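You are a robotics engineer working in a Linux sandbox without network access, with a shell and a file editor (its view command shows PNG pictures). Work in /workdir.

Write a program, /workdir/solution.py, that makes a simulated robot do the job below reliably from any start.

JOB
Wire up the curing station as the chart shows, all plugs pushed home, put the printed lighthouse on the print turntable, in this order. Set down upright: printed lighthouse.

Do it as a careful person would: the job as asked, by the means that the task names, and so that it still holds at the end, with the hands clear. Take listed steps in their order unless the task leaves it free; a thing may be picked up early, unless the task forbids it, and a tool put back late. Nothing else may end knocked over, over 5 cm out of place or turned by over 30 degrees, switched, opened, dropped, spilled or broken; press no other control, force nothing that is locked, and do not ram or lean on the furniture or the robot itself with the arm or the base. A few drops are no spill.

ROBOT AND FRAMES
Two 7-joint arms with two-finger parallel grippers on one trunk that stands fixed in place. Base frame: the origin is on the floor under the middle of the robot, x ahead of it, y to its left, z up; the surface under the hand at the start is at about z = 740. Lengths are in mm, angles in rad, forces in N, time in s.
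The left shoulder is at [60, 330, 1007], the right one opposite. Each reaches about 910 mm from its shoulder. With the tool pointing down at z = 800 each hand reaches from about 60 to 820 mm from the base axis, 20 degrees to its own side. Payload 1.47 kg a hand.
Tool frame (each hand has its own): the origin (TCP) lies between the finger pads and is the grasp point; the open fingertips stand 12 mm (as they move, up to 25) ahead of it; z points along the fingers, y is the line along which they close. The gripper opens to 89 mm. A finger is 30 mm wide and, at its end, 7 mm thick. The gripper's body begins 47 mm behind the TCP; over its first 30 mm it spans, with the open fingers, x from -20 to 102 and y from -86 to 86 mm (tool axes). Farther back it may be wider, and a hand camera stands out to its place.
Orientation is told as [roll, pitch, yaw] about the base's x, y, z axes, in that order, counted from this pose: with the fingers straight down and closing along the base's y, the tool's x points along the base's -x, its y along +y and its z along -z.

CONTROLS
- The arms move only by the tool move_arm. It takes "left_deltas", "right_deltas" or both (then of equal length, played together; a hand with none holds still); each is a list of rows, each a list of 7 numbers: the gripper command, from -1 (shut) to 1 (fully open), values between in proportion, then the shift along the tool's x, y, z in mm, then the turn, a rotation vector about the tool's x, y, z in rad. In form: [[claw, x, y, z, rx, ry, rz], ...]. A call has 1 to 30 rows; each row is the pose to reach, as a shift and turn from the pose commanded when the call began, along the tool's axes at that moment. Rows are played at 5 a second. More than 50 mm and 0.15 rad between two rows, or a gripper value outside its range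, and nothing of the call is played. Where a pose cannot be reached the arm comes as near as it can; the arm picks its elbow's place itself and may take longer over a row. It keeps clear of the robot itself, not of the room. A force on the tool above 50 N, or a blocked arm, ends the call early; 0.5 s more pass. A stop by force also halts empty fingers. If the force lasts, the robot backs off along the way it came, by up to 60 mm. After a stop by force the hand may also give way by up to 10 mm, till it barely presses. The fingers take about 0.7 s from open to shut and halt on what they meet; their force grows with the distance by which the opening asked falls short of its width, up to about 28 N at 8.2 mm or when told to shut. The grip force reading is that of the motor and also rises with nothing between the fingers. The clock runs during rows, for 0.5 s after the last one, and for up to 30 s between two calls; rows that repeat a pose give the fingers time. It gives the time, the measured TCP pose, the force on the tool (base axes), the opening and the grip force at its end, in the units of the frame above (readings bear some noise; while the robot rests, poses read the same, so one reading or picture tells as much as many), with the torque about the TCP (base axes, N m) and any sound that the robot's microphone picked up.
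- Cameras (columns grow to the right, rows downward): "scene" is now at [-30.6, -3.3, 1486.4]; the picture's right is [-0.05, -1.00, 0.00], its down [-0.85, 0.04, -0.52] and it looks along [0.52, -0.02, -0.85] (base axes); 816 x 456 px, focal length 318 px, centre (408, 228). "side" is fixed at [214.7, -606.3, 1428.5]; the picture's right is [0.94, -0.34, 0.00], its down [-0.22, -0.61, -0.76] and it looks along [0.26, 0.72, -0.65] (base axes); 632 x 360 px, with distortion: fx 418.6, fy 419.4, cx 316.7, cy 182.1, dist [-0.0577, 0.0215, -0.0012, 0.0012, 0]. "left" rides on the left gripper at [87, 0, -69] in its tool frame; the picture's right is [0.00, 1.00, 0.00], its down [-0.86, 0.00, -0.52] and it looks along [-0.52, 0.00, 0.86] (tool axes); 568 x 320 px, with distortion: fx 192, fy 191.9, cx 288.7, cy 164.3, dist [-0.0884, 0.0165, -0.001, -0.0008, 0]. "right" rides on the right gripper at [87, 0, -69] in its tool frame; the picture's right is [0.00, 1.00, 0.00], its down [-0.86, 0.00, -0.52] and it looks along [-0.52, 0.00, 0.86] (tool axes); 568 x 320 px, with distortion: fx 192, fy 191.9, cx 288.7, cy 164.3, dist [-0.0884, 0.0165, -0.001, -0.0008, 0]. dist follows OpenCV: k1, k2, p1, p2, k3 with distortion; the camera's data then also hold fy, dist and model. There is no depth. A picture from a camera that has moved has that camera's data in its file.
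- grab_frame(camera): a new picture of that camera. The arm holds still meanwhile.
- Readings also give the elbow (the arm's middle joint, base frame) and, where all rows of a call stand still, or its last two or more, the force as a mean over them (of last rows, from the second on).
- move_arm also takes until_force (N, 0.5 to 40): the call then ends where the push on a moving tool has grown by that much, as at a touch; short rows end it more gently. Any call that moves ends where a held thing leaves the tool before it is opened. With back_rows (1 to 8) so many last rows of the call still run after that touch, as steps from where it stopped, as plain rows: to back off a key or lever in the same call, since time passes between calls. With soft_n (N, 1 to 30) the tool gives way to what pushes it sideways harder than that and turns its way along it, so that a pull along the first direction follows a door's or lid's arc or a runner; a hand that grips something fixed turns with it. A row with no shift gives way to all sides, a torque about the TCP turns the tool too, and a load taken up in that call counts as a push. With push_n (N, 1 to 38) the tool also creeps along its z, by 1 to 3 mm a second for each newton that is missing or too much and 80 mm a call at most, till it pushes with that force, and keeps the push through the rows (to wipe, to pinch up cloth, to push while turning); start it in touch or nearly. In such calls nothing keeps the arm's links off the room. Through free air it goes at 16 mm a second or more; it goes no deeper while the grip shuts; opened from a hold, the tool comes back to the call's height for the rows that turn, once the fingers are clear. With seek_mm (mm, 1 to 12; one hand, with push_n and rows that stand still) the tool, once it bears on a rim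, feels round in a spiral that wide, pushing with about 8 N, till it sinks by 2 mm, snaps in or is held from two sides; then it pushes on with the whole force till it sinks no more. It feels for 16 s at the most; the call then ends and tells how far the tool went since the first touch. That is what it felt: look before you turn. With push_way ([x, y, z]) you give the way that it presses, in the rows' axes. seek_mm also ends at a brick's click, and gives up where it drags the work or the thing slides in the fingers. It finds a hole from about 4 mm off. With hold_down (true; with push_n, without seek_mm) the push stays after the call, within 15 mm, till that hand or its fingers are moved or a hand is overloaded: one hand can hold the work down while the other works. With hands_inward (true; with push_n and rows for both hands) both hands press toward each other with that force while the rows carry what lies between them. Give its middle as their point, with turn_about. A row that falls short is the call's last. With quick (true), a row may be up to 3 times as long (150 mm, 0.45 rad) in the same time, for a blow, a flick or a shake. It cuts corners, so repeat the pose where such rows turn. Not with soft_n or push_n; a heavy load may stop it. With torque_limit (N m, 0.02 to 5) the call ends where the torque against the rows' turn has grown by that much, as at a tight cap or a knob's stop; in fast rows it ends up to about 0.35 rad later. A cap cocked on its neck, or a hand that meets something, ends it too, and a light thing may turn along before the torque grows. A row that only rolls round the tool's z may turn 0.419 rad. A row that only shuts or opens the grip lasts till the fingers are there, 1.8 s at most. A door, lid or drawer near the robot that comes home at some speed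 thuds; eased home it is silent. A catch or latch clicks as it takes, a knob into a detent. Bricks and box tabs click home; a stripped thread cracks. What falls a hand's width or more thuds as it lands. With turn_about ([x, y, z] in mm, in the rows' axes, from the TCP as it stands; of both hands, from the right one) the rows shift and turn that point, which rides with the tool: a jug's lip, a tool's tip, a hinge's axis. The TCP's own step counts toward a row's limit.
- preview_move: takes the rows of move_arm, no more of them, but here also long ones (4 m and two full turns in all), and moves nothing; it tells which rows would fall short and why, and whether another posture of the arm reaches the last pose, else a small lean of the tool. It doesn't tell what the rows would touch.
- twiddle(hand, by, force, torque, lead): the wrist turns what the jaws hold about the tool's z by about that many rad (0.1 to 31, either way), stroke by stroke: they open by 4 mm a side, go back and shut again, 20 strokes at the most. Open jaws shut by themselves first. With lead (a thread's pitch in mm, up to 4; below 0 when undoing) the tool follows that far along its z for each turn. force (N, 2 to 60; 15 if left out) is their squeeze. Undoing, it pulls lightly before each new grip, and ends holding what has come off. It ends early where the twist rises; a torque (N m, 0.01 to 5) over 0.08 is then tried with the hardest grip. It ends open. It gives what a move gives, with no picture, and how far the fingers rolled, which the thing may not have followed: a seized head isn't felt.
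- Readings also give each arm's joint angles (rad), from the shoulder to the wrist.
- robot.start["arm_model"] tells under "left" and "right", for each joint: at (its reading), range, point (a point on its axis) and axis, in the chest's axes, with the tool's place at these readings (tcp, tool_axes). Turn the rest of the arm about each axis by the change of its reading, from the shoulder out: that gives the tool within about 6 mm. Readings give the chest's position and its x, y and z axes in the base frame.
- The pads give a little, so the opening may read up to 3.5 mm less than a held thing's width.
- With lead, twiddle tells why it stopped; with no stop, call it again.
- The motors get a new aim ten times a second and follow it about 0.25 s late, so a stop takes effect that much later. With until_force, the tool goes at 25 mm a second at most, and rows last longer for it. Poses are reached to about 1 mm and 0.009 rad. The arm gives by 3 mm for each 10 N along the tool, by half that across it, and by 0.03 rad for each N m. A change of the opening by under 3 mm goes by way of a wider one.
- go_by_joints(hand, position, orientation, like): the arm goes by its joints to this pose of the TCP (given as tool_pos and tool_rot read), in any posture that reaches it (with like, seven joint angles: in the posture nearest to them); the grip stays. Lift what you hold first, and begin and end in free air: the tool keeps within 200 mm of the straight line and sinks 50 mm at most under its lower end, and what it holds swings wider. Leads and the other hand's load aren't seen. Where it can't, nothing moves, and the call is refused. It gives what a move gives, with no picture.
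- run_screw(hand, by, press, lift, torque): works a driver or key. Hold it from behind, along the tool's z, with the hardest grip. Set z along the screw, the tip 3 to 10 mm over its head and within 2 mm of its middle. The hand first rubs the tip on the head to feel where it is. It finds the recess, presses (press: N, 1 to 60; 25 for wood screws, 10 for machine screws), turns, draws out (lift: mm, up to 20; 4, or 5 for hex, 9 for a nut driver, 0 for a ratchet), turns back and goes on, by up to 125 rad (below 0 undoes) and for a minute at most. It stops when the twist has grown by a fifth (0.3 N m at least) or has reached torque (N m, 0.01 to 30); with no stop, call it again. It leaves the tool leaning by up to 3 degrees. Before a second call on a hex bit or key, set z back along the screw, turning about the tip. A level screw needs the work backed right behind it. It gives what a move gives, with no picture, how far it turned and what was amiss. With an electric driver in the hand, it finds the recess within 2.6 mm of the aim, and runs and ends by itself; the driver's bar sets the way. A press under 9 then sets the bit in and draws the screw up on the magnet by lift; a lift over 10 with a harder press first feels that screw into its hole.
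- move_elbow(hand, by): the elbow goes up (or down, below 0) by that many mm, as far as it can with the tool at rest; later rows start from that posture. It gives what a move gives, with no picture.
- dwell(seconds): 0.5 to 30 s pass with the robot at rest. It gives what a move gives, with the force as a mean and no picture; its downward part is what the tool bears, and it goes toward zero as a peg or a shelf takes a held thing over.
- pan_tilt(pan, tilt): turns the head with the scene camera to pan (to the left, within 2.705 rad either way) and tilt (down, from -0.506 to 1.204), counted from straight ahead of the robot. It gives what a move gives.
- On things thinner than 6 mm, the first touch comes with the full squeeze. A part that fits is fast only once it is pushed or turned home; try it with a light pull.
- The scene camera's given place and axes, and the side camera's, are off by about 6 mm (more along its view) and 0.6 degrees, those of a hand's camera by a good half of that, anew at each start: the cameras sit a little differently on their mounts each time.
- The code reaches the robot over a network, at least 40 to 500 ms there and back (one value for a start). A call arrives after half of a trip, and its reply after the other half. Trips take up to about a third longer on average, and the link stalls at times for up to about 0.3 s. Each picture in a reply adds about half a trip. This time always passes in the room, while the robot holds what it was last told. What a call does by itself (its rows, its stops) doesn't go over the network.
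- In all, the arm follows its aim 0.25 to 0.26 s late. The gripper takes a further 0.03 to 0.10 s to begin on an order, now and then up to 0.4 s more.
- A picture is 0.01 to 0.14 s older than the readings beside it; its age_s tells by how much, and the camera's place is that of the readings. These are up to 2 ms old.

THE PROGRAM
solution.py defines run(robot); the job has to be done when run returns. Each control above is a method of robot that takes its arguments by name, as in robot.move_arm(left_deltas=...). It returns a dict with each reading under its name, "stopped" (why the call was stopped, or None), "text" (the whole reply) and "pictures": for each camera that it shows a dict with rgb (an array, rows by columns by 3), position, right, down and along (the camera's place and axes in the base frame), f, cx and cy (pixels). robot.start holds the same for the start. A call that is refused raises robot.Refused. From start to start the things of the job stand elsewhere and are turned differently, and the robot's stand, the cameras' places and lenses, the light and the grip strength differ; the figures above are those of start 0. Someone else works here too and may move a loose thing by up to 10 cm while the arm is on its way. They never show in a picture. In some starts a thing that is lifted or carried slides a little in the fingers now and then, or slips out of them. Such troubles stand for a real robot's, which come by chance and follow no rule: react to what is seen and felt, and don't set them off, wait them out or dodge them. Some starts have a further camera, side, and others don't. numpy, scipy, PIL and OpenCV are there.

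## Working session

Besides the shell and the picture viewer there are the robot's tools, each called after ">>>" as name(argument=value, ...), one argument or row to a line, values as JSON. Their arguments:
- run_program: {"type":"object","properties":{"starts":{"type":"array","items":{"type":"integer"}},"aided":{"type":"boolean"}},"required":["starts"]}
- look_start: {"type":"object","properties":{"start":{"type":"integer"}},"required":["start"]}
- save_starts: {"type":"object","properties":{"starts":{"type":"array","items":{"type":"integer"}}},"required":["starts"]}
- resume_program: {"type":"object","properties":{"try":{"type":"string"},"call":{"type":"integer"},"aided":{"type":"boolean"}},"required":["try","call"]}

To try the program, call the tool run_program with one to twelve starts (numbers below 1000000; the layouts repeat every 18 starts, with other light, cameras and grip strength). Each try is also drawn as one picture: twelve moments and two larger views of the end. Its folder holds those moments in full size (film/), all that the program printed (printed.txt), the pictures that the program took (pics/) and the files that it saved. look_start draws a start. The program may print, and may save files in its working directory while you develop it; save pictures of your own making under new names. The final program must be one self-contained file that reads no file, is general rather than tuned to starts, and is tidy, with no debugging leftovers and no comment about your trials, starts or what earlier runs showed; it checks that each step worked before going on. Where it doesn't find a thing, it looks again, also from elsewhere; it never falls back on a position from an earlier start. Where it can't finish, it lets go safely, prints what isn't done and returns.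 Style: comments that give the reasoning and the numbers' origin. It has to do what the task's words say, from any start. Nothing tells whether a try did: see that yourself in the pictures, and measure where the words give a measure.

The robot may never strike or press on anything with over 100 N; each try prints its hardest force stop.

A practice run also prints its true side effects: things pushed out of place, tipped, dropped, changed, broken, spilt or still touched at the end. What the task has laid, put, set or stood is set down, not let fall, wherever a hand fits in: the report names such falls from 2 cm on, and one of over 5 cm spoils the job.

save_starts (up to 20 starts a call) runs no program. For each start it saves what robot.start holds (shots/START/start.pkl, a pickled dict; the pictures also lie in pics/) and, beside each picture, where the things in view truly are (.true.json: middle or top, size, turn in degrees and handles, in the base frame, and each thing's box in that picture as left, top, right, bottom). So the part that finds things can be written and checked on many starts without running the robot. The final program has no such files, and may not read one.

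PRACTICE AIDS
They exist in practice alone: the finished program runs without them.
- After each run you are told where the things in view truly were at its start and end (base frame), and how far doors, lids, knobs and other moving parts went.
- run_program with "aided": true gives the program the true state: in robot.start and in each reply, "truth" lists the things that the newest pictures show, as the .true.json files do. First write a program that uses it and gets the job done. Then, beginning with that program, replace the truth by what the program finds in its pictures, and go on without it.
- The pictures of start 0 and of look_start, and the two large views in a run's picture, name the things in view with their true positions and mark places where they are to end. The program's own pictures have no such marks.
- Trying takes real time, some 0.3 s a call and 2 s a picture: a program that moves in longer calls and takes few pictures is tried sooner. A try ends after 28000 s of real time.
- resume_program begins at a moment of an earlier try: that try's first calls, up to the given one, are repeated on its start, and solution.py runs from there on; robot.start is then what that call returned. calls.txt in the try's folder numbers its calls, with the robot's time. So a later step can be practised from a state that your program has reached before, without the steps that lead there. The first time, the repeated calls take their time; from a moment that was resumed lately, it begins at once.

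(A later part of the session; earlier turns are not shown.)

```bash
cd /workdir && sed -n 1,60p src/f_grasp.py; cat devtail.py brief.py build.py; cat dev.py; ls runs | tail -30
```

```text
# ---------------------------------------------------------------- planning a grasp
# A grip frame has its origin at the TCP; unturned, the fingers point down, close along y, and the
# hand camera is behind (-x).  The narrowly opened fingertips end this far below the TCP.
FINGER_LENGTH, FINGER_HALF_WIDTH, FINGER_THICKNESS = 24.7, 15.0, 7.0
TIPS_BEHIND = 5.0           # of a plug's middle, so that its nose stands 3 mm out of the fingers
DEEP, SHALLOW = 1.4, 4.8    # fingertips over the bench; the second clears a 3.6 mm cable
PLUG_OPENING = 24.0
# The hand bulges 46 mm forward above the fingers, so it leans back while it plugs in: a little to
# miss the fan, which stands 25 mm behind the fronts, and more for the lamp's panel, flush with them.
LEAN, LAMP_LEAN, LAMP_Y = 0.12, 0.35, DEVICE_Y[3]

# The fingers come down at the entry and close at the grip; covered: a cable lies over the nose.
Grasp = namedtuple('Grasp', 'cost opening entry grip covered')


def lean_at(y):
    return LAMP_LEAN if y == LAMP_Y else LEAN


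def grip_frame(place, yaw=0.0, lean=0.0):
    """With lean the fingertips point forward, away from the camera."""
    return Frame(place, euler(0.0, -lean, yaw))


def shifted(frame, by):
    return Frame(frame.place + by, frame.axes)


def raised(frame, by):
    return shifted(frame, by * UP)


def at_height(frame, z):
    return raised(frame, z - frame.place[2])


def tip_drop(lean):
    """How far the fingers' lowest corner lies under the TCP."""
    return FINGER_LENGTH * np.cos(lean) + FINGER_HALF_WIDTH * abs(np.sin(lean))


def plug_grip(plug, lean):
    """The grip that takes in nearly the whole height of a plug's body."""
    return plug.carry(grip_frame([-TIPS_BEHIND - FINGER_LENGTH * np.sin(lean), 0.0,
                                  DEEP - PLUG_HALF_WIDTH + tip_drop(lean)], 0.0, lean))


def grip_for(target, held):
    """The grip frame that brings a thing, held as given, to the target frame."""
    return target.carry(held.relate(Frame()))


def clears_station(grip):
    """Whether fingers, knuckles, body and camera stay off the boxes and what stands on them."""
    points = [[x, side * y, z] for side in (-1, 1) for x, y, z in (
        (15, 21, -25), (-15, 21, -25), (18, 36, 20), (-18, 36, 20), (20, 55, 47), (-20, 55, 47),
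        (25, 65, 77), (-25, 65, 77), (46, 15, 85), (40, 45, 110), (-102, 45, 47), (-110, 45, 80))]
    x, y, z = grip.outer(points).T
    # The boxes are 70 high, knob and plates 82, fan and lamp 165.
    boxes = (np.abs(y) < 350) & ((x > -2) & (z < 72) | (x > 12) & (z < 84))


# ================= development only
import pickle as _pickle, time as _time, traceback as _tb
Frame.__repr__ = lambda f: '(%.1f %.1f %.1f y%.0f r%.0f)' % (*f.place, np.degrees(f.yaw), np.degrees(f.rise))
Wiring.ROUNDS = 24
STATE = {'truth': None, 'lines': []}
def dbg(*a):
    line = ' '.join(str(x) for x in a)
    STATE['lines'].append(line)
    if STATE.get('live'):
        with open('dbg.txt', 'a') as f: f.write(line + '\n')
def dbg_move(arms, ways, options):
    r = arms.reading
    h = list(ways)[0]
    dbg('     #%d t%.0f' % (STATE.get('calls', 0), r['clock']), h[0], 'to', ways[h][-1], '->', arms.grip(h), 'F', r[h + '_wrist_force'], 'gap', r[h + '_finger_gap'],
        {k: v for k, v in options.items() if k != 'push_way'} or '', (r['stopped'] or '')[:75].replace('the force on the tool changed by as much as was ask', 'TOUCH'),
        {k: v for k, v in r.items() if not k.startswith(('left_', 'right_', 'chest', 'head', 'text', 'truth', 'pictures', 'clock', 'stopped', 'left joints', 'right joints', 'stops'))} or '')
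def true_frame(t):
    s = STATE['station']
    if 'plug' in t['name']:
        return s.relate(Frame(t['centre'], euler(0, np.radians(t['tilt'] - 90), np.radians(t['yaw'] + 90))))
    return s.relate(Frame(t['centre'], euler(0, np.radians(t['tilt'] - 90), np.radians(t['yaw']))))
def dbg_truth(arms, what='plug', hand=None):
    if not STATE['truth']: return
    STATE.setdefault('station', arms.station['right'])
    out = []
    for t in STATE['truth']:
        if what in t['name'] and 'lead' not in t['name'] and ('plug' in t['name'] or what == 'lighthouse'):
            f = true_frame(t)
            if hand:
                f = arms.grip(hand).relate(f)
                if norm(f.place) > 50: continue
            out.append(t['name'][0] + repr(f))
    dbg('      TRUE', *out)
def _short(m): return m.colour[0] + 'LR'[m.end] + ('' if m.goal.seated else '(%d,%d)' % (m.goal.place.real, m.goal.place.imag)) + ('^(%d,%d)' % (m.landing.place.real, m.landing.place.imag) if m.landing else '')
def dbg_plan(beam):
    for total, spent, moves, _ in beam[:1]: dbg('   plan %.1f' % total, *map(_short, moves))
def dbg_survey(arms, survey):
    dbg('SURVEY filled', sorted(survey.filled), 'under', {a[0] + b[0]: [int(s) for s in m] for (a, b), m in survey.below.items() if m.size}); dbg_truth(arms)
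    STATE.setdefault('surveys', []).append(dict(call=STATE.get('calls'), courses=survey.courses, below={k: (m,) for k, m in survey.below.items()},
        plugs={c: [(p.place, p.axes) for p in ps] for c, ps in survey.plugs.items()}, filled=survey.filled, sockets=survey.sockets,
        station={h: (f.place, f.axes) for h, f in arms.station.items()}, mount=arms.mount))
    _pickle.dump(STATE['surveys'], open('surveys.pkl', 'wb'))
def dbg_step(step, planner, survey):
    m = step.move; cost, after = planner.after(planner.start, m)
    dbg('STEP', step.hand, _short(m), step.plug, 'cost %.1f+%.1f' % (cost, step.cost), 'covered', survey.covered_at(m.colour).round(), 'BACKWARDS' * step.backwards)
    STATE['surveys'][-1].update(move=_short(m), colour=m.colour, foretold=after.lays[m.colour].course, full=tuple(m[:2]) + (tuple(m.goal), m.landing and tuple(m.landing)))
    _pickle.dump(STATE['surveys'], open('surveys.pkl', 'wb'))
class _Proxy:
    def __init__(s, robot):
        s._r = robot; s.start = robot.start; s.Refused = robot.Refused; s.log = [('start', {}, robot.start)]
    def save(s):
        slim = [(n, kw, {k: ({c: {a: b for a, b in q.items() if a != 'rgb'} for c, q in v.items()} if k == 'pictures' else v) for k, v in r.items()}) for n, kw, r in s.log]
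        _pickle.dump(slim, open('calls.pkl', 'wb'))
    def __getattr__(s, name):
        def call(**kw):
            STATE['calls'] = STATE.get('calls', 0) + 1
            r = getattr(s._r, name)(**kw)
            if name == 'grab_frame':
                old = STATE['truth'] if s.log[-1][0] == 'grab_frame' and STATE['truth'] else []
                STATE['truth'] = r.get('truth') and r['truth'] + [t for t in old if all(t['name'] != u['name'] or t.get('centre') != u.get('centre') for u in r['truth'])]
                dbg('     #%d PIC' % STATE['calls'], kw['camera'])
            s.log.append((name, kw, r))
            if name == 'grab_frame' or STATE['calls'] % 10 == 0 or 'cannot go on' in str(r.get('stopped')): s.save()
            return r
        return call
_run, _print = run, print
def print(*a):
    dbg('>>', *a); _print(*a)
def run(robot):
    STATE['live'] = True
    p = _Proxy(robot); t0 = _time.process_time(); w0 = _time.time()
    try:
        _run(p)
    except Exception:
        dbg(_tb.format_exc()); _print(_tb.format_exc()[-900:])
    finally:
        _print('cpu %.0f s, wall %s +%.0f' % (_time.process_time() - t0, _time.strftime('%M:%S', _time.gmtime(w0)), _time.time() - w0))
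        p.save()
import sys,re,glob
# python3 brief.py RUN [from [to]]  -- steps with call numbers
d=sorted(glob.glob(f'/workdir/runs/{sys.argv[1]}'))[-1]
lo,hi=(list(map(int,sys.argv[2:]))+[0,99999][len(sys.argv)-2:])
n=0; prev=''
for l in open(d+'/dbg.txt').read().splitlines():
    m=re.match(r'\s+#(\d+)',l)
    if m:
        n=int(m.group(1))
        if lo<=n<=hi and ('thud' in l or 'above 50' in l or 'exceed' in l): print(l.strip()[:200])
        continue
    if not lo<=n<=hi: continue
    if l.startswith('      TRUE'):
        if prev.startswith('SURVEY'):
            print('   T',re.sub(r'\.\d','',l[11:]).replace(' r0)',')').replace(' r-0)',')'))
    elif l.startswith(('STEP','>>','SURVEY','   home','   grasp','   SEEK','   seat','   tower')) or "Error" in l or l.startswith("   plan"): print(n,re.sub(r'\.0\b','',l)[:170])
    prev=l
import glob,sys,re
src=''.join(open(f).read() for f in sorted(glob.glob('/workdir/src/*.py')))
if len(sys.argv)>2: src+=open(sys.argv[2]).read()
if sys.argv[1]=='dev': src+=open('/workdir/devtail.py').read()
else: src=''.join(l for l in src.splitlines(True) if not l.rstrip().endswith('#dbg'))
compile(src,'solution.py','exec')
open('/workdir/solution.py','w').write(src); print(len(src.splitlines()),'lines')
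import glob,pickle,json,time,os,sys
_src=''.join(open(f).read() for f in sorted(glob.glob('/workdir/src/*.py')))+open('/workdir/devtail.py').read()
open('/tmp/SRC.py','w').write(_src); exec(compile(_src,'/tmp/SRC.py','exec')); print=_print
np.set_printoptions(suppress=True,precision=2,linewidth=170)
from mont import mont
def ld(n): return pickle.load(open(sorted(glob.glob(f'/workdir/runs/{n}'))[-1]+'/log.pkl','rb'))
def outline(view,shape,frame,im,sc,off=(0,0),col=(0,255,255)):
    for part in shape.parts:
        c=view.project(frame.outer(part)); h=cv2.convexHull(c.astype(np.float32)).reshape(-1,2)
        cv2.polylines(im,[np.round(((h-off)+.5)*sc*16-8).astype(np.int32)],True,col,1,cv2.LINE_AA,4)
def crop(view,shape,frame,half=40,sc=4,others=()):
    c=np.round(view.project(frame.place)).astype(int)-half
    big=cv2.copyMakeBorder(view.rgb[:,:,::-1],400,400,400,400,0)
    c=np.clip(c,-390,[800,600])
    im=cv2.resize(big[c[1]+400:c[1]+400+2*half,c[0]+400:c[0]+400+2*half],None,fx=sc,fy=sc,interpolation=cv2.INTER_CUBIC)
    for o in others: outline(view,shape,o,im,sc,c,(255,0,255))
    outline(view,shape,frame,im,sc,c); return np.ascontiguousarray(im[::-1,::-1])
def calls(run):
    d=sorted(glob.glob(f'/workdir/runs/{run}'))[-1]
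    return d,pickle.load(open(d+'/calls.pkl','rb'))
def picture(d,C,i):
    (cam,p),=C[i][2]['pictures'].items()
    files=sorted((f for f in glob.glob(f'{d}/pics/*.png') if not os.path.basename(f).startswith('000')),key=lambda f:int(os.path.basename(f).split('_')[0]))
    order=[k for k,c in enumerate(C) if k and c[2].get('pictures')]
    f=files[len(files)-len(order)+order.index(i)]; assert cam in f,(f,cam)
    return cam,dict(p,rgb=cv2.imread(f)[:,:,::-1].copy())
def show(run,idx,sc=1.0,cols=3,box=None):
    d,C=calls(run); ims=[]
    for i in idx:
        cam,p=picture(d,C,i); im=p['rgb'][:,:,::-1]
        if cam in HANDS: im=im[::-1,::-1]
        if box: im=im[box[1]:box[3],box[0]:box[2]]
        im=cv2.resize(im,None,fx=sc,fy=sc,interpolation=cv2.INTER_CUBIC); cv2.putText(im,f'{i}{cam[0]}',(5,20),0,.7,(255,0,255),2); ims.append(im)
    cv2.imwrite('/workdir/v/s.png',mont(ims,cols))
def lviews(n):
    D=pickle.load(open(f'/workdir/runs/011_start{n}/views.pkl','rb'))
    st={h:Frame(*D['station'][h]) for h in HANDS}
    return [View(p,st[h],D['mount'][h]) for h,p,t in D['shots']],D,st
def topview(v,x0,x1,y0,y1,k,z=3.):
    P=grid([0,0,z],[1,0,0],np.arange(x1,x0,-k),[0,1,0],np.arange(y1,y0,-k))
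    return np.clip(v.at_points(v.balanced,P,how=cv2.INTER_CUBIC)[:,:,::-1]*190,0,255).astype(np.uint8).copy()
BGR={'red':(0,0,160),'yellow':(0,140,200),'green':(0,110,0),'blue':(160,0,0)}
def rviews(run,k):
    d,C=calls(run); S=pickle.load(open(d+'/surveys.pkl','rb'))[k]; V=[]
    for i in (S['call']-1,S['call']):
        h,p=picture(d,C,i); V.append(View(p,Frame(*S['station'][h]),S['mount'][h]))
    return V,S
def story(run,ks=None,k=2.0,cols=4,box=(-350,0,-340,420)):
    d,C=calls(run); A=pickle.load(open(d+'/surveys.pkl','rb')); out=[]
    px=lambda z:np.round(np.stack([(box[3]-np.imag(z))/k,(box[1]-np.real(z))/k],-1)).astype(np.int32)
    for n in ks or range(len(A)):
        V,S=rviews(run,n); ims=[topview(v,*box,k,2.) for v in V]; h=int(box[3]/k)
        im=np.concatenate([ims[0][:,:h],ims[1][:,h:]],1); im=(im*.7+70).astype(np.uint8)
        for c,P in S['courses'].items(): cv2.polylines(im,[px(flat(P))],False,BGR[c],1,cv2.LINE_AA)
        for (a,b),m in S['below'].items():
            for s in m[0]: cv2.circle(im,tuple(px(flat(along(S['courses'][a],s)))),4,BGR[b],2)
        if n and 'foretold' in A[n-1]:
            for q in px(A[n-1]['foretold']): cv2.circle(im,tuple(q),1,(0,0,0),-1)
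        cv2.putText(im,f"{n} #{S['call']} next {S.get('move','')} {'' if S.get('free',458)>457 else int(S['free'])}",(3,im.shape[0]-5),0,.5,(255,0,255),1); out.append(im)
    cv2.imwrite('/workdir/v/s.png',mont(out,cols))
011_start7
011_start8
012_start0
013_start0
013_start1
013_start11
013_start7
014_start1
014_start11
014_start7
015_start0
015_start1
015_start11
015_start7
016_start2
016_start3
016_start4
016_start5
016_start6
016_start8
017_start109
017_start117
017_start118
017_start119
017_start120
017_start121
017_start122
017_start123
017_start124
017_start125
```

```bash
cd /workdir && sed -n 60,125p src/f_grasp.py; python3 brief.py 017_start118 | cut -c1-190 | grep -v "seat " | head -120
```

```text
    boxes = (np.abs(y) < 350) & ((x > -2) & (z < 72) | (x > 12) & (z < 84))
    tall = (x > 22) & (np.abs(y - 170) < 55) | (x > 0) & (np.abs(y + 315) < 40)
    return not np.any(boxes | tall & (z < 165))


class Surroundings:
    """What lies round a plug, mapped along and across it: flat on the bench, and raised."""
    STEP = 1.5
    ALONG, ACROSS = np.arange(-90.0, 90.1, STEP), np.arange(-30.0, 30.1, STEP)

    def __init__(self, views, colour, plug):
        self.plug = plug
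        ground = level_frame(*plug.place[:2], max(plug.place[2] - PLUG_HALF_WIDTH, 0.0), plug.yaw)
        layers = np.array([agreed(views, COLOURS, ground.outer(grid(z * UP, AHEAD, self.ALONG, LEFT, self.ACROSS)), plug)
                           for z in np.arange(2.0, 45.0, 3.0)])
        foreign = np.delete(layers[4:], list(COLOURS).index(colour), 1)     # higher than the plug itself
        self.low, self.high, self.foreign = (ndimage.uniform_filter(part.max((0, 1)), 2)
                                             for part in (layers[:2], layers[2:], foreign))

    def grasp(self, lean, backwards=False):
        """The best way for the fingers to get round the plug.

        They come down where nothing raised lies under them and slide along the plug, which pushes a
        cable that lies over it out of the way.  They pass over cables that are flat on the bench.
        """
        way = -1 if backwards else 1
        low, high = self.low[::way, ::way], self.high[::way, ::way]
        # A cable that runs between the fingers would be lifted with the plug.
        between = self.foreign[::way, np.abs(self.ACROSS) < 10].max(1)
        covered = high[(self.ALONG > 0) & (self.ALONG < 30)][:, np.abs(self.ACROSS) < 14].max() > 0.3
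        # The footprint of a fingertip, with 1 to 2 mm to spare all round.
        size = round((2 * FINGER_HALF_WIDTH + 4) / self.STEP), round((FINGER_THICKNESS + 1) / self.STEP)
        low, high = ndimage.maximum_filter(low, size), ndimage.maximum_filter(high, size)
        high = np.maximum(high, ndimage.uniform_filter1d(between, size[0] // 2)[:, None])
        tilt = way * np.clip(self.plug.rise, -0.2, 0.2)
        grip = plug_grip(Frame(self.plug.place, euler(0.0, -tilt, self.plug.yaw + np.pi * backwards)), lean)

        def under_fingers(layer, slide, aside, opening):
            across = aside + np.array([-0.5, 0.5]) * (opening + FINGER_THICKNESS)
            return float(layer[np.searchsorted(self.ALONG + self.STEP / 2, slide - TIPS_BEHIND),
                               np.searchsorted(self.ACROSS + self.STEP / 2, across)].max())

        def frame_at(slide, aside, tips):
            frame = shifted(grip, euler(0.0, 0.0, grip.yaw) @ [slide, aside, 0.0])
            return at_height(frame, max(grip.place[2], tips + tip_drop(grip.rise)))

        best = Grasp(np.inf, PLUG_OPENING, grip, grip, covered)
        for slide in np.arange(-60.0, 55.0, 3.0):
            end = np.clip(slide, -6.0, 0.0)
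            if not (clears_station(frame_at(slide, 0.0, DEEP)) and clears_station(frame_at(end, 0.0, DEEP))):
                continue
            for opening, aside in ((PLUG_OPENING, 0.0), (20.0, 0.0), (PLUG_OPENING, -2.5), (PLUG_OPENING, 2.5)):
                blocked = np.clip(under_fingers(high, slide, aside, opening) - 0.2, 0, 0.3) / 0.3
                flat = slide == end and max(under_fingers(low, slide, aside, opening), blocked) < 0.25
                tips = DEEP if flat else SHALLOW
                # Steeply leaning fingers that are also shallow would hold little more than an edge.
                cost = (4.0 * blocked + abs(slide) / 60 + 0.6 * (slide != end) + 0.1 * (aside != 0 or opening < PLUG_OPENING)
                        + 1.5 * (lean > LEAN and not flat))
                if cost < best.cost:
                    best = Grasp(cost, opening, frame_at(slide, aside, tips), frame_at(end, 0.0, tips),
                                 covered or (slide < end and blocked < 0.3))
        return best


25 SURVEY filled [] under {'rb': [11, 22]}
   T r(-93 83 7 y-35) r(-131 29 7 y-35) g(-95 -226 7 y13) g(-80 -291 7 y13) b(-181 251 7 y32) b(-146 194 7 y33) y(-29 -87 7 y-31) y(-62 -144 7 y-31)
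25    tower [((-133.5 323.1 -0 y0 r90), 0.92)]
27    tower [((-132.9 322.7 -0 y0 r90), 0.9)]
30    tower (-132.5 322.1 -0 y0 r90) 0.9
32    tower (-132.6 322.6 -0 y0 r90) 0.9
40    tower set (-200.4 388.2 -0 y0 r90) 0.9
45 SURVEY filled [] under {'rb': [11, 22]}
   T r(-93 83 7 y-35) r(-131 29 7 y-35) g(-95 -226 7 y13) g(-80 -291 7 y13) b(-181 251 7 y32) b(-146 194 7 y33) y(-29 -87 7 y-31) y(-62 -144 7 y-31)
45    tower [((-201.2 389 -0 y0 r90), 0.94)]
45    plan 14.9 yL bR^(-235,30) gR(-165,-300)
45 STEP right yL (-30 -87.4 7.7 y-31 r3) cost 1+0.1 covered [] 
52    grasp 0 24 (-8 -0 20.7 y0 r7) covered False
65    home True depth 2.2
72 SURVEY filled [-69] under {'rb': [11, 22]}
   T r(-93 83 7 y-35) r(-131 29 7 y-35) g(-95 -226 7 y13) g(-80 -291 7 y13) b(-181 251 7 y32) b(-146 194 7 y33) y(-16 -68 36 y-0) y(-70 -149 7 y-10)
72    tower [((-201.4 388.7 0 y0 r90), 0.94)]
72    plan 13.2 gR(-235,-220)^(-235,-120) bR^(-235,30) rR^(-120,150)
72 STEP right gR(-235,-220)^(-235,-120) (-80.6 -291.4 7.4 y13 r1) cost 3.1+0.1 covered [] 
75    grasp 0 24 (-8 0 20.7 y0 r7) covered False
96 SURVEY filled [-69] under {'rb': [11, 22]}
   T r(-93 83 7 y-35) r(-131 29 7 y-35) g(-240 -139 7 y22) g(-233 -220 8 y-1 r2) b(-181 251 7 y32) b(-146 194 7 y33) y(-16 -68 36 y-0) y(-70 -149 7 y-10)
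96    tower [((-201.8 388.4 -0 y0 r90), 0.94)]
96    plan 20.8 bR^(-235,30) rR^(-120,150) rL
96 STEP left bR^(-235,30) (-147.7 193.8 7.6 y33 r1) cost 1.9+0.1 covered [] 
99    grasp 0 24 (-8 0 20.7 y0 r7) covered False
113    home True depth 0.2
120 SURVEY filled [-69, -23] under {'yb': [9, 26]}
   T r(-93 83 7 y-35) r(-131 29 7 y-35) g(-240 -139 7 y22) g(-233 -220 8 y-1 r2) b(-252 66 7 y90) b(-14 -22 36 y-0) y(-16 -68 36 y-0) y(-70 -149 7 y-10)
120    tower [((-201.3 388.8 -0 y0 r90), 0.93)]
120    plan 8.4 rR^(-120,150) rL bL
120    plan 8.4 rR^(-120,180) rL bL
120    plan 8.4 rR^(-120,210) rL bL
120    plan 8.4 rR^(-120,240) rL bL
120    plan 8.4 rR^(-120,270) rL bL
120    plan 8.4 rR^(-120,300) rL bL
120    plan 8.4 rR^(-165,150) rL bL
120    plan 8.4 rR^(-165,180) rL bL
120    plan 8.4 rR^(-165,210) rL bL
120    plan 8.4 rR^(-165,240) rL bL
120    plan 8.4 rR^(-165,270) rL bL
120    plan 8.4 rR^(-205,150) rL bL
120 >> Trying anew: no plug can be taken as things are seen from here.
148 SURVEY filled [-69, -23] under {'yb': [9, 26]}
   T r(-93 83 7 y-35) r(-131 29 7 y-35) g(-240 -139 7 y22) g(-233 -220 8 y-1 r2) b(-252 66 7 y90) b(-14 -22 36 y-0) y(-16 -68 36 y-0) y(-70 -149 7 y-10)
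148    tower [((-201.2 389.5 -0 y0 r90), 0.93)]
148    plan 8.5 rR^(-120,150) rL bL
148    plan 8.5 rR^(-120,180) rL bL
148    plan 8.5 rR^(-120,210) rL bL
148    plan 8.5 rR^(-120,240) rL bL
148    plan 8.5 rR^(-120,270) rL bL
148    plan 8.5 rR^(-120,300) rL bL
148    plan 8.5 rR^(-165,150) rL bL
148    plan 8.5 rR^(-165,180) rL bL
148    plan 8.5 rR^(-165,210) rL bL
148    plan 8.5 rR^(-165,240) rL bL
148    plan 8.5 rR^(-165,270) rL bL
148    plan 8.5 rR^(-205,150) rL bL
148 >> Trying anew: no plug can be taken as things are seen from here.
176 SURVEY filled [-69, -23] under {'yb': [9, 26]}
   T r(-93 83 7 y-35) r(-131 29 7 y-35) g(-240 -139 7 y22) g(-233 -220 8 y-1 r2) b(-252 66 7 y90) b(-14 -22 36 y-0) y(-16 -68 36 y-0) y(-70 -149 7 y-10)
176    tower [((-201.8 388.9 -0 y0 r90), 0.9)]
176    plan 10.9 gR(-205,-300) rR^(-120,150) rL
176 STEP right gR(-205,-300) (-232.9 -221.2 9.2 y-2 r-3) cost 2.2+0.2 covered [] 
179    grasp 0 24 (-8 -0 20.7 y0 r7) covered False
196 SURVEY filled [-69, -23] under {'yb': [7, 21]}
   T r(-93 83 7 y-35) r(-131 29 7 y-35) g(-233 -139 7 y43) g(-205 -301 7 y-5) b(-252 66 7 y90) b(-14 -22 36 y-0) y(-16 -68 36 y-0) y(-70 -149 7 y-10)
196    tower [((-201.7 388.5 -0 y0 r90), 0.94)]
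196    plan 18.7 rR^(-120,150) rL bL
196    plan 18.7 rR^(-120,180) rL bL
196    plan 18.7 rR^(-120,210) rL bL
196    plan 18.7 rR^(-120,240) rL bL
196    plan 18.7 rR^(-120,270) rL bL
196    plan 18.7 rR^(-120,300) rL bL
196    plan 18.7 rR^(-165,150) rL bL
196    plan 18.7 rR^(-165,180) rL bL
196    plan 18.7 rR^(-165,210) rL bL
196    plan 18.7 rR^(-165,240) rL bL
196    plan 18.7 rR^(-165,270) rL bL
196    plan 18.7 rR^(-205,150) rL bL
196 >> Trying anew: no plug can be taken as things are seen from here.
224 SURVEY filled [-69, -23] under {'yb': [9, 25]}
   T r(-93 83 7 y-35) r(-131 29 7 y-35) g(-233 -139 7 y43) g(-205 -301 7 y-5) b(-252 66 7 y90) b(-14 -22 36 y-0) y(-16 -68 36 y-0) y(-70 -149 7 y-10)
224    tower [((-201.5 389 -0 y0 r90), 0.93)]
224    plan 8.5 rR^(-120,150) rL bL
224    plan 8.5 rR^(-120,180) rL bL
224    plan 8.5 rR^(-120,210) rL bL
224    plan 8.5 rR^(-120,240) rL bL
224    plan 8.5 rR^(-120,270) rL bL
224    plan 8.5 rR^(-120,300) rL bL
224    plan 8.5 rR^(-165,150) rL bL
224    plan 8.5 rR^(-165,180) rL bL
224    plan 8.5 rR^(-165,210) rL bL
224    plan 8.5 rR^(-165,240) rL bL
224    plan 8.5 rR^(-165,270) rL bL
224    plan 8.5 rR^(-205,150) rL bL
224 >> Trying anew: no plug can be taken as things are seen from here.
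252 SURVEY filled [-69, -23] under {'yb': [9, 26]}
   T r(-93 83 7 y-35) r(-131 29 7 y-35) g(-233 -139 7 y43) g(-205 -301 7 y-5) b(-252 66 7 y90) b(-14 -22 36 y-0) y(-16 -68 36 y-0) y(-70 -149 7 y-10)
252    tower [((-201.8 389.3 0 y0 r90), 0.9)]
252    plan 8.9 rL(-165,150) rR rL
252    plan 8.9 rL(-120,210) rR rL
252 STEP left rL(-120,210) (-92.4 82.2 6.8 y-36 r1) cost 1.2+0.2 covered [] 
257    grasp 0 24 (-8 0 20.7 y0 r7) covered False
276 SURVEY filled [-69, -23] under {'yb': [9, 26]}
   T r(-120 211 7 y18) r(-136 28 7 y-31) g(-233 -139 7 y43) g(-205 -301 7 y-5) b(-252 66 7 y90) b(-14 -22 36 y-0) y(-16 -68 36 y-0) y(-70 -149 7 y-10)
276    tower [((-201.4 388.8 -0 y0 r90), 0.93)]
276    plan 7.5 rR rL bL
276 STEP left rR (-136.1 27.6 7.2 y-31 r1) cost 1+0.1 covered [] 
279    grasp 0 24 (-8 -0 20.7 y0 r7) covered False
293    home True depth -0.5
300 SURVEY filled [-69, -23, 69] under {'yb': [9, 26]}
   T r(-116 209 7 y40) r(-14 69 36 y-0) g(-233 -139 7 y43) g(-205 -301 7 y-5) b(-252 66 7 y91) b(-14 -22 36 y-0) y(-16 -68 36 y-0) y(-70 -149 7 y-10)
300    tower [((-201.6 389 -0 y0 r90), 0.93)]
300    plan 6.3 rL bL yR
300 STEP left rL (-117.6 208.3 7.5 y40 r1) cost 1+0.1 covered [] 
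303    grasp 0 24 (-8 -0 20.7 y-0 r7) covered False
315    home True depth 0.4
322 SURVEY filled [-69, -23, 69, 290] under {'yb': [9, 26]}
   T r(-13 290 36 y-0) r(-14 69 36 y-0) g(-233 -139 7 y43) g(-205 -301 7 y-5) b(-252 66 7 y91) b(-14 -22 36 y-0) y(-16 -68 36 y-0) y(-70 -149 7 y-10)
```

```bash
cd /workdir && cat src/h_plan.py; awk '/#120 PIC/,/no plug can/' runs/017_start118/dbg.txt | cut -c1-260 | head -24
```

```text
# ---------------------------------------------------------------- planning the order of moves
# A plug that is merely carried hooks its lead into any that lies on top of it, so such a lead is
# lifted right off the bench, which draws its other plug out.  Finished leads hang over the places
# where the others lie, so some plugs are first laid farther back.  Costs are counted in moves.
Plug = namedtuple('Plug', 'place yaw seated')       # the place is complex, as seen from above
# End 0 belongs in the left socket.  A lifted lead's other plug is let down at the landing, else that is None.
Move = namedtuple('Move', 'colour end goal landing')
Tangle = namedtuple('Tangle', 'lays covers')        # covers[a, b]: how often lead a passes under lead b

# The cable as an elastic rod, fitted to measured courses.  At rest it has two straight legs and turns
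# by half a circle over its middle 9 links; two joints at each end lie within the plug.
REST_TURN = np.pi * np.clip((np.arange(LINKS) - 13) / 9, 0, 1)
JOINTS = np.diff(np.eye(LINKS), axis=0)
STIFFNESS = JOINTS.T @ np.diag([50.0] * 2 + [1.0] * (LINKS - 5) + [50.0] * 2) @ JOINTS + np.diag([1e3] + [0] * (LINKS - 1))
FRICTION = 5e-4             # on a loose plug's three points, as against a joint's stiffness
LINKS_BEFORE = np.tri(LINKS + 1, LINKS, -1)
GIRTH = np.array([PLUG_HALF_WIDTH] * 3 + [CABLE_RADIUS] * (LINKS - 5) + [PLUG_HALF_WIDTH] * 3)


def ramp(value, low, high):
    """0 at low and 1 at high, in proportion between them."""
    return min(max((value - low) / (high - low), 0.0), 1.0)


def crowding(course, place, part=slice(None)):
    """What a lead near a plug adds to the cost of taking it: the fingers need 20 mm, and courses are foretold to 20."""
    return 6.0 * ramp((np.abs(course - place) - GIRTH)[part].min(), 52.0, 8.0) ** 2


def strain(end, place, other):
    """The cost of two plugs of one lead lying crossed, or so far apart that one drags the other."""
    return 3.0 * ramp((1 - 2 * end) * (place - other).imag, 55.0, -60.0) + 10.0 * ramp(abs(place - other), 260.0, 400.0) ** 1.5


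def inward(hand, yaw):
    """The cost of a turn of the wrist: it turns little inward, and the long way round twists the lead."""
    return 3.0 * ramp(-SIDE[hand] * yaw, 0.6, 1.6)


def splayed(end, place, other):
    """A plug on the bench as its cable wants it: square to the line to the other plug, and turned outward."""
    way = 1 - 2 * end
    return Plug(place, np.angle(-1j * way * (place - other)) + way * 0.6 * ramp(abs(place - other), 65.0, 250.0), False)


class Lay:
    """One lead, as seen or as foretold."""

    def __init__(self, plugs, course):
        self.plugs, self.course = plugs, course
        self.loose = [end for end in (0, 1) if not plugs[end].seated]
        # A plug is also hard to take beside its own cable, or askew just before the boxes.
        self.awkward = [crowding(course, plug.place, part) + 3.0 * ramp(plug.place.real + 30.0 * abs(plug.yaw), -45.0, -15.0)
                        for plug, part in zip(plugs, (slice(9, None), slice(-9)))]


@functools.lru_cache(20000)
def foretold(end, goal, other):
    """How a lead lies once one plug is at its goal: it bends as little as the hold on the other plug allows."""
    way, nose = 1 - 2 * end, goal.place + PLUG_HALF_LENGTH * np.exp(1j * goal.yaw)
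    anchors = other.place + PLUG_HALF_LENGTH * np.exp(1j * other.yaw) * np.arange(-1, 2)
    rest = headings = goal.yaw + np.pi + way * REST_TURN
    for _ in range(7):
        links = LEAD_LENGTH / LINKS * np.exp(1j * headings)
        slip, levers = nose + LINKS_BEFORE[-3:] @ links - anchors, LINKS_BEFORE[-3:] * 1j * links
        pulls = levers.conj().T * (1.0 if other.seated else FRICTION) / np.hypot(np.abs(slip), 14.0)
        step = np.linalg.solve(STIFFNESS + (pulls @ levers).real, STIFFNESS @ (rest - headings) - (pulls @ slip).real)
        headings = headings + step * min(1.0, 0.7 / (np.abs(step).max() + 1e-9))
    course = nose + LINKS_BEFORE @ (LEAD_LENGTH / LINKS * np.exp(1j * headings))
    return Lay((goal, other if other.seated else Plug(course[-2], wrap(headings[-1]), False))[::way], course[::way])


@functools.lru_cache(200000)
def meeting(lay, other):
    """How often two leads cross, and how the other crowds each plug of the first."""
    return len(crossings(lay.course, other.course)), *(crowding(other.course, plug.place) for plug in lay.plugs)


class Planner:
    """Finds moves that hook no leads together and leave no plug buried, by looking a few moves ahead."""
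    DEPTH, WIDTH = 3, 8
    LIFT = 0.8              # a lifted lead lands less exactly than a carried plug
    SNAG = 0.8              # for each lead that it may take along on its way out
    HOOK = 5.0              # for each lead that a carried plug's cable passes under
    SPOTS = [complex(x, y) for x in (-75, -120, -165, -205, -235) for y in range(-300, 301, 30)]

    def __init__(self, survey, shoulders, shifts):
        self.shoulders, self.shifts = shoulders, shifts
        lays, self.goals = {}, {}
        for colour, course in survey.courses.items():
            sockets = survey.sockets[colour]
            lays[colour] = Lay(tuple(Plug(flat(plug.place), plug.yaw, y in survey.filled)
                                     for plug, y in zip(survey.plugs[colour], sockets)), flat(course))
            self.goals[colour] = foretold(0, *(Plug(flat(seat(y).place), 0.0, True) for y in sockets))
        self.start = Tangle(lays, {pair: len(links) for pair, links in survey.below.items()})
        self.handling = functools.lru_cache(None)(self.handling)

    # ------------------------------------------------------------ what a tangle will cost
    def handling(self, plug, goal):
        """The cost of a move for the better arm; each reaches about 725 mm from its shoulder."""
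        return 1.0 + min(3.0 * ramp(max(abs(plug.place - at), abs(goal.place - at)), 700.0, 800.0)
                         + max(inward(hand, plug.yaw), inward(hand, goal.yaw)) for hand, at in self.shoulders.items())

    def finishing(self, tangle, colour, done):
        """What it will cost to plug in one lead after those that are done."""
        lay, goal = tangle.lays[colour], self.goals[colour]
        others = [(name, self.goals[name] if name in done else other) for name, other in tangle.lays.items() if name != colour]
        covers = sum(meeting(lay, other)[0] if name in done else tangle.covers[colour, name] for name, other in others)
        costs = [self.handling(lay.plugs[end], goal.plugs[end]) + lay.awkward[end]
                 + sum(meeting(lay, other)[1 + end] for _, other in others) for end in lay.loose]
        carried = sum(costs) + self.HOOK * covers
        if len(costs) == 1:
            return carried
        carried += min(strain(end, goal.plugs[end].place, lay.plugs[1 - end].place) for end in lay.loose)
        return min(carried, min(costs) + 1.5 + self.LIFT + self.SNAG * covers)

    def outlook(self, tangle):
        """The cost of the rest, if the leads are plugged in one after the other in the best order."""
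        unfinished = frozenset(colour for colour, lay in tangle.lays.items() if lay.loose)

        @functools.lru_cache(None)
        def rest(done):
            return min((self.finishing(tangle, colour, done) + rest(done | {colour}) for colour in unfinished - done), default=0.0)

        return rest(frozenset())

    # ------------------------------------------------------------ the moves
    def moves(self, lay, colour, end):
        socket, other = self.goals[colour].plugs[end], lay.plugs[1 - end].place
        yield Move(colour, end, socket, None)
        for spot in self.SPOTS:
            if strain(end, spot, other) < 0.8 and abs(spot - lay.plugs[end].place) > 30.0:
                yield Move(colour, end, splayed(end, spot, other), None)
            if len(lay.loose) == 2 and spot.real < -100.0:      # a dangling plug is kept well off the boxes
                if strain(end, socket.place, spot) < 0.8:
                    yield Move(colour, end, socket, splayed(1 - end, spot, socket.place))
                beside = spot + 100j * (1 - 2 * end)
                yield Move(colour, end, splayed(end, beside, spot), splayed(1 - end, spot, beside))

    def after(self, tangle, move):
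        """The cost of a move, but for that of the grasp, and the tangle that it leaves."""
        colour, end, goal, landing = move
        old, covers = tangle.lays[colour], dict(tangle.covers)
        partner = landing or old.plugs[1 - end]
        new = foretold(end, goal, partner)
        cost = self.handling(old.plugs[end], goal) + strain(end, goal.place, partner.place) + self.LIFT * bool(landing)
        # Things stand beside the leads' part of the bench, and what hangs over its edge cannot be seen.
        cost += 3.0 * ramp(np.abs(new.course.imag).max(), 310.0, 360.0) + ramp(new.course.real.min(), -310.0, -550.0)
        # Let down far behind the other plug, a cable may topple the wrong way and form a loop.
        cost += 2.0 * ramp((partner.place - goal.place).real, 70.0, 220.0)
        # A lead that has been shifted about before has evidently gained less from it than was foretold.
        cost += 0.0 if goal.seated else 0.1 + 0.4 * self.shifts[colour]
        for name, other in tangle.lays.items():
            if name != colour:
                cost += 0.4 * sum(meeting(new, other)[1 + loose] for loose in new.loose)
                cost += (self.SNAG if landing else self.HOOK) * covers[colour, name]
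                covers[name, colour] = meeting(new, other)[0]
                covers[colour, name] *= not landing
        return cost, Tangle({**tangle.lays, colour: new}, covers)

    @staticmethod
    def grasp_cost(tangle, move):
        lay = tangle.lays[move.colour]
        return lay.awkward[move.end] + sum(meeting(lay, other)[1 + move.end] for other in tangle.lays.values() if other is not lay)

    def spot_instead(self, move):
        """Where on the bench to lay a plug that has not gone into its socket."""
        _, tangle = self.after(self.start, move)
        outcomes = {other.goal: self.after(tangle, other) for other in self.moves(tangle.lays[move.colour], *move[:2])}
        costs = {goal: cost + self.outlook(after) + abs(goal.place - move.goal.place) / 200
                 for goal, (cost, after) in outcomes.items() if not goal.seated}
        return min(costs, key=costs.get, default=Plug(move.goal.place - 90.0, 0.0, False))

    def plan(self, first_cost):
        """The best series of moves; first_cost tells what the grasp for a first move costs."""
        beam = [(0.0, 0.0, (), self.start)]
        for _ in range(self.DEPTH):
            best = {}
            for total, spent, moves, tangle in beam:
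                options = [move for colour, lay in tangle.lays.items() for end in lay.loose for move in self.moves(lay, colour, end)]
                if not options:
                    best[moves] = (total, spent, moves, tangle)
                for move in options:
                    cost, after = self.after(tangle, move)
                    cost += spent + (self.grasp_cost(tangle, move) if moves else first_cost(move))
                    rest = self.outlook(after)
                    cost += 0.05 * rest         # the worst is not to be put off
                    # Plans that differ only in their spots or their order would crowd out all others.
                    kind = tuple(sorted((*step[:2], step.goal.seated) for step in moves + (move,)))
                    if cost + rest < best.get(kind, (np.inf,))[0]:
                        best[kind] = (cost + rest, cost, moves + (move,), after)
            beam = sorted(best.values(), key=lambda plan: plan[0])[:self.WIDTH]
        dbg_plan(beam)  #dbg
        return beam[0][2] if beam else ()


     #120 PIC right
   red (-130.7 28.5 7.0 y-35 r0) 0.94
   red (-92.5 82.3 7.0 y-36 r1) 0.94
   yellow (-70.2 -150.4 6.9 y-10 r1) 0.93
   green (-239.4 -140.3 7.0 y21 r-0) 0.95
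   green (-232.8 -221.9 7.2 y-2 r-3) 0.94
   blue (-252.3 65.4 7.7 y90 r2) 0.93
      cross yellow blue [-118.  -58.   17.] -2.2 -0.73
      cross yellow blue [-179. -122.    2.] -4.0 -0.85
SURVEY filled [-69.0, -23.0] under {'yb': [9, 26]}
      TRUE r(-93.0 83.2 7.7 y-35 r0) r(-131.0 29.2 7.7 y-35 r0) g(-240.2 -139.7 7.7 y22 r0) g(-233.2 -220.7 8.7 y-1 r2) b(-252.0 66.3 7.7 y90 r0) b(-14.1 -22.9 36.7 y-0 r0) y(-16.1 -68.9 36.7 y-0 r0) y(-70.2 -149.9 7.7 y-10 r0)
   tower [((-201.3 388.8 -0.0 y0 r90), 0.93)]
   option red 0 0.12 grasp 0.0 tries []
   option red 1 0.12 grasp 0.0 tries []
   option yellow 1 0.35 grasp 0.0 tries []
   option yellow 1 0.12 grasp 0.0 tries []
   option green 0 0.12 grasp 0.0 tries []
   option green 1 0.12 grasp 0.0 tries []
   option blue 0 0.12 grasp 0.05 tries []
   plan 8.4 rR^(-120,150) rL bL
   preview {'right hand would fall short': 'row 7, 8, 9, 10 (row 7: the arm is stretched; short by 118.0 mm and 0.122 rad; another posture of the arm reaches the last pose)'}
   preview every row is in reach
   plan 8.4 rR^(-120,180) rL bL
   preview {'right hand would fall short': 'row 7, 8, 9, 10 (row 7: the arm is stretched; short by 118.0 mm and 0.122 rad; another posture of the arm reaches the last pose)'}
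```

```bash
cd /workdir && python3 brief.py 017_start118 322 | cut -c1-190 | grep -v "tower \[\|plan " | head -80
```

```text
322 SURVEY filled [-69, -23, 69, 290] under {'yb': [9, 26]}
   T r(-13 290 36 y-0) r(-14 69 36 y-0) g(-233 -139 7 y43) g(-205 -301 7 y-5) b(-252 66 7 y91) b(-14 -22 36 y-0) y(-16 -68 36 y-0) y(-70 -149 7 y-10)
322 STEP left bL (-252.5 65.1 7.9 y91 r2) cost 1+0.1 covered [] 
329    grasp 0 24 (-8 0 20.7 y0 r7) covered False
342    home True depth 0.5
349 SURVEY filled [-69, -23, 69, 170, 290] under {'rb': [23]}
   T r(-13 290 36 y-0) r(-14 69 36 y-0) g(-233 -139 7 y43) g(-205 -301 7 y-5) b(-13 170 36 y-0) b(-14 -22 36 y-0) y(-16 -68 36 y-0) y(-70 -149 7 y-10)
349 STEP right yR (-6.2 -76.3 27.8 y2 r4) cost 1+4.6 covered [] 
356    grasp 0 24 (-13.5 0 22.7 y0 r20) covered False
363 >> Trying anew: stopped in row 1 (right hand): the held thing left the tool; the commanded pose is now the measured one.
368 SURVEY filled [-69, -23, 69, 170, 290] under {'rb': [23]}
   T r(-13 290 36 y-0) r(-14 69 36 y-0) g(-233 -139 7 y43) g(-205 -301 7 y-5) b(-13 170 36 y-0) b(-14 -22 36 y-0) y(-19 -67 35 y-2 r-2) y(-69 -150 7 y-14)
368 STEP right yR (-68.7 -151.3 6.7 y-14 r1) cost 1+0.1 covered [] 
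371    grasp 0 24 (-13.5 -0 22.7 y0 r20) covered False
383    home True depth 0.1
390 SURVEY filled [-290, -69, -23, 69, 170, 290] under {'rb': [23]}
   T r(-13 290 36 y-0) r(-14 69 36 y-0) g(-233 -139 7 y43) g(-205 -301 7 y-5) b(-13 170 36 y-0) b(-14 -22 36 y-0) y(-20 -67 35 y-1 r-2) y(-14 -289 36 y-0 r-1)
390 STEP right gR (-204.7 -302.2 7.1 y-7 r-1) cost 1.6+0.1 covered [] 
393    grasp 0 24 (-8 -0 20.7 y-0 r7) covered False
407    home True depth 1.2
414 SURVEY filled [-290, -170, -69, -23, 69, 170, 290] under {'rb': [23], 'yg': [24]}
   T r(-13 290 36 y-0) r(-14 69 36 y-0) g(-228 -107 7 y83) g(-14 -169 36 y-0) b(-13 170 36 y-0) b(-14 -22 36 y-0) y(-20 -67 35 y-1 r-2) y(-14 -289 36 y-0)
414 STEP left gL (-228.7 -107.6 9.3 y83 r-1) cost 1+1.3 covered [] 
417    grasp 0 24 (-8 0 20.7 y-0 r7) covered False
429    home True depth 0.8
436 SURVEY filled [-290, -170, -69, -23, 23, 69, 170, 290] under {'rb': [23], 'yg': [13], 'bg': [26]}
   T r(-13 290 36 y-0) r(-14 69 36 y-0) g(-14 23 36 y-0) g(-14 -169 36 y-0) b(-13 170 36 y-0) b(-14 -22 36 y-0) y(-20 -67 35 y-1 r-2) y(-14 -289 36 y-0)
438    seat red 290 out 1.28 (-15.3 289.9 35.8 y0 r0) 0.91
438    seat blue 170 out 0.28 (-14.3 169.7 35.8 y-0 r0) 0.94
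441    seat red 69 out 0.21 (-14.2 69.1 35.8 y-0 r0) 0.96
441    seat green 23 out -0.11 (-13.9 22.9 35.8 y-0 r0) 0.94
444    seat blue -23 out 0.29 (-14.3 -22.9 35.8 y-0 r0) 0.95
444    seat yellow -69 out 6.45 (-20.5 -68.2 35.8 y-2 r0) 0.96
446    seat green -170 out 1.12 (-15.1 -170.1 35.8 y0 r0) 0.95
446    seat yellow -290 out 1.31 (-15.3 -290 35.8 y-1 r0) 0.93
449    seat yellow -69 out 7.29 (-21.3 -69.2 35.8 y-3 r0) 0.88
449 >> Pushing the yellow plug home again.
463 SURVEY filled [-290, -170, -69, -23, 23, 69, 170, 290] under {'rb': [23], 'yg': [13], 'bg': [26]}
   T r(-13 290 36 y-0) r(-14 69 36 y-0) g(-14 23 36 y-0) g(-14 -169 36 y-0) b(-13 170 36 y-0) b(-14 -22 36 y-0) y(-15 -68 35 y-0 r-3) y(-14 -289 36 y-0)
465    seat red 290 out 1.17 (-15.2 290 35.8 y1 r0) 0.92
465    seat blue 170 out 0.3 (-14.3 169.8 35.8 y-0 r0) 0.94
468    seat red 69 out 0.27 (-14.3 69.1 35.8 y-0 r0) 0.96
468    seat green 23 out 0.11 (-14.1 22.9 35.8 y0 r0) 0.95
471    seat blue -23 out -0.32 (-13.7 -22.9 35.8 y-0 r0) 0.95
471    seat yellow -69 out 0.85 (-14.9 -68.9 35.8 y-0 r0) 0.95
473    seat green -170 out 0.75 (-14.7 -170 35.8 y-0 r0) 0.95
473    seat yellow -290 out 1.09 (-15.1 -290.2 35.8 y-1 r0) 0.93
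482    tower (-200.7 388.7 0 y0 r90) 0.92
484    tower (-200.9 388.5 0 y0 r90) 0.9
488 >> Trying anew: an arm fell short of its goal.
491 >> While letting go: an arm fell short of its goal.
493 >> Trying anew: the lighthouse lies on its side.
495 >> Trying anew: the lighthouse lies on its side.
497 >> Trying anew: the lighthouse lies on its side.
499 >> Trying anew: the lighthouse lies on its side.
501 >> Trying anew: the lighthouse lies on its side.
503 >> Trying anew: the lighthouse lies on its side.
505 >> Trying anew: the lighthouse lies on its side.
505 >> Giving up: the lighthouse could not be moved.
```

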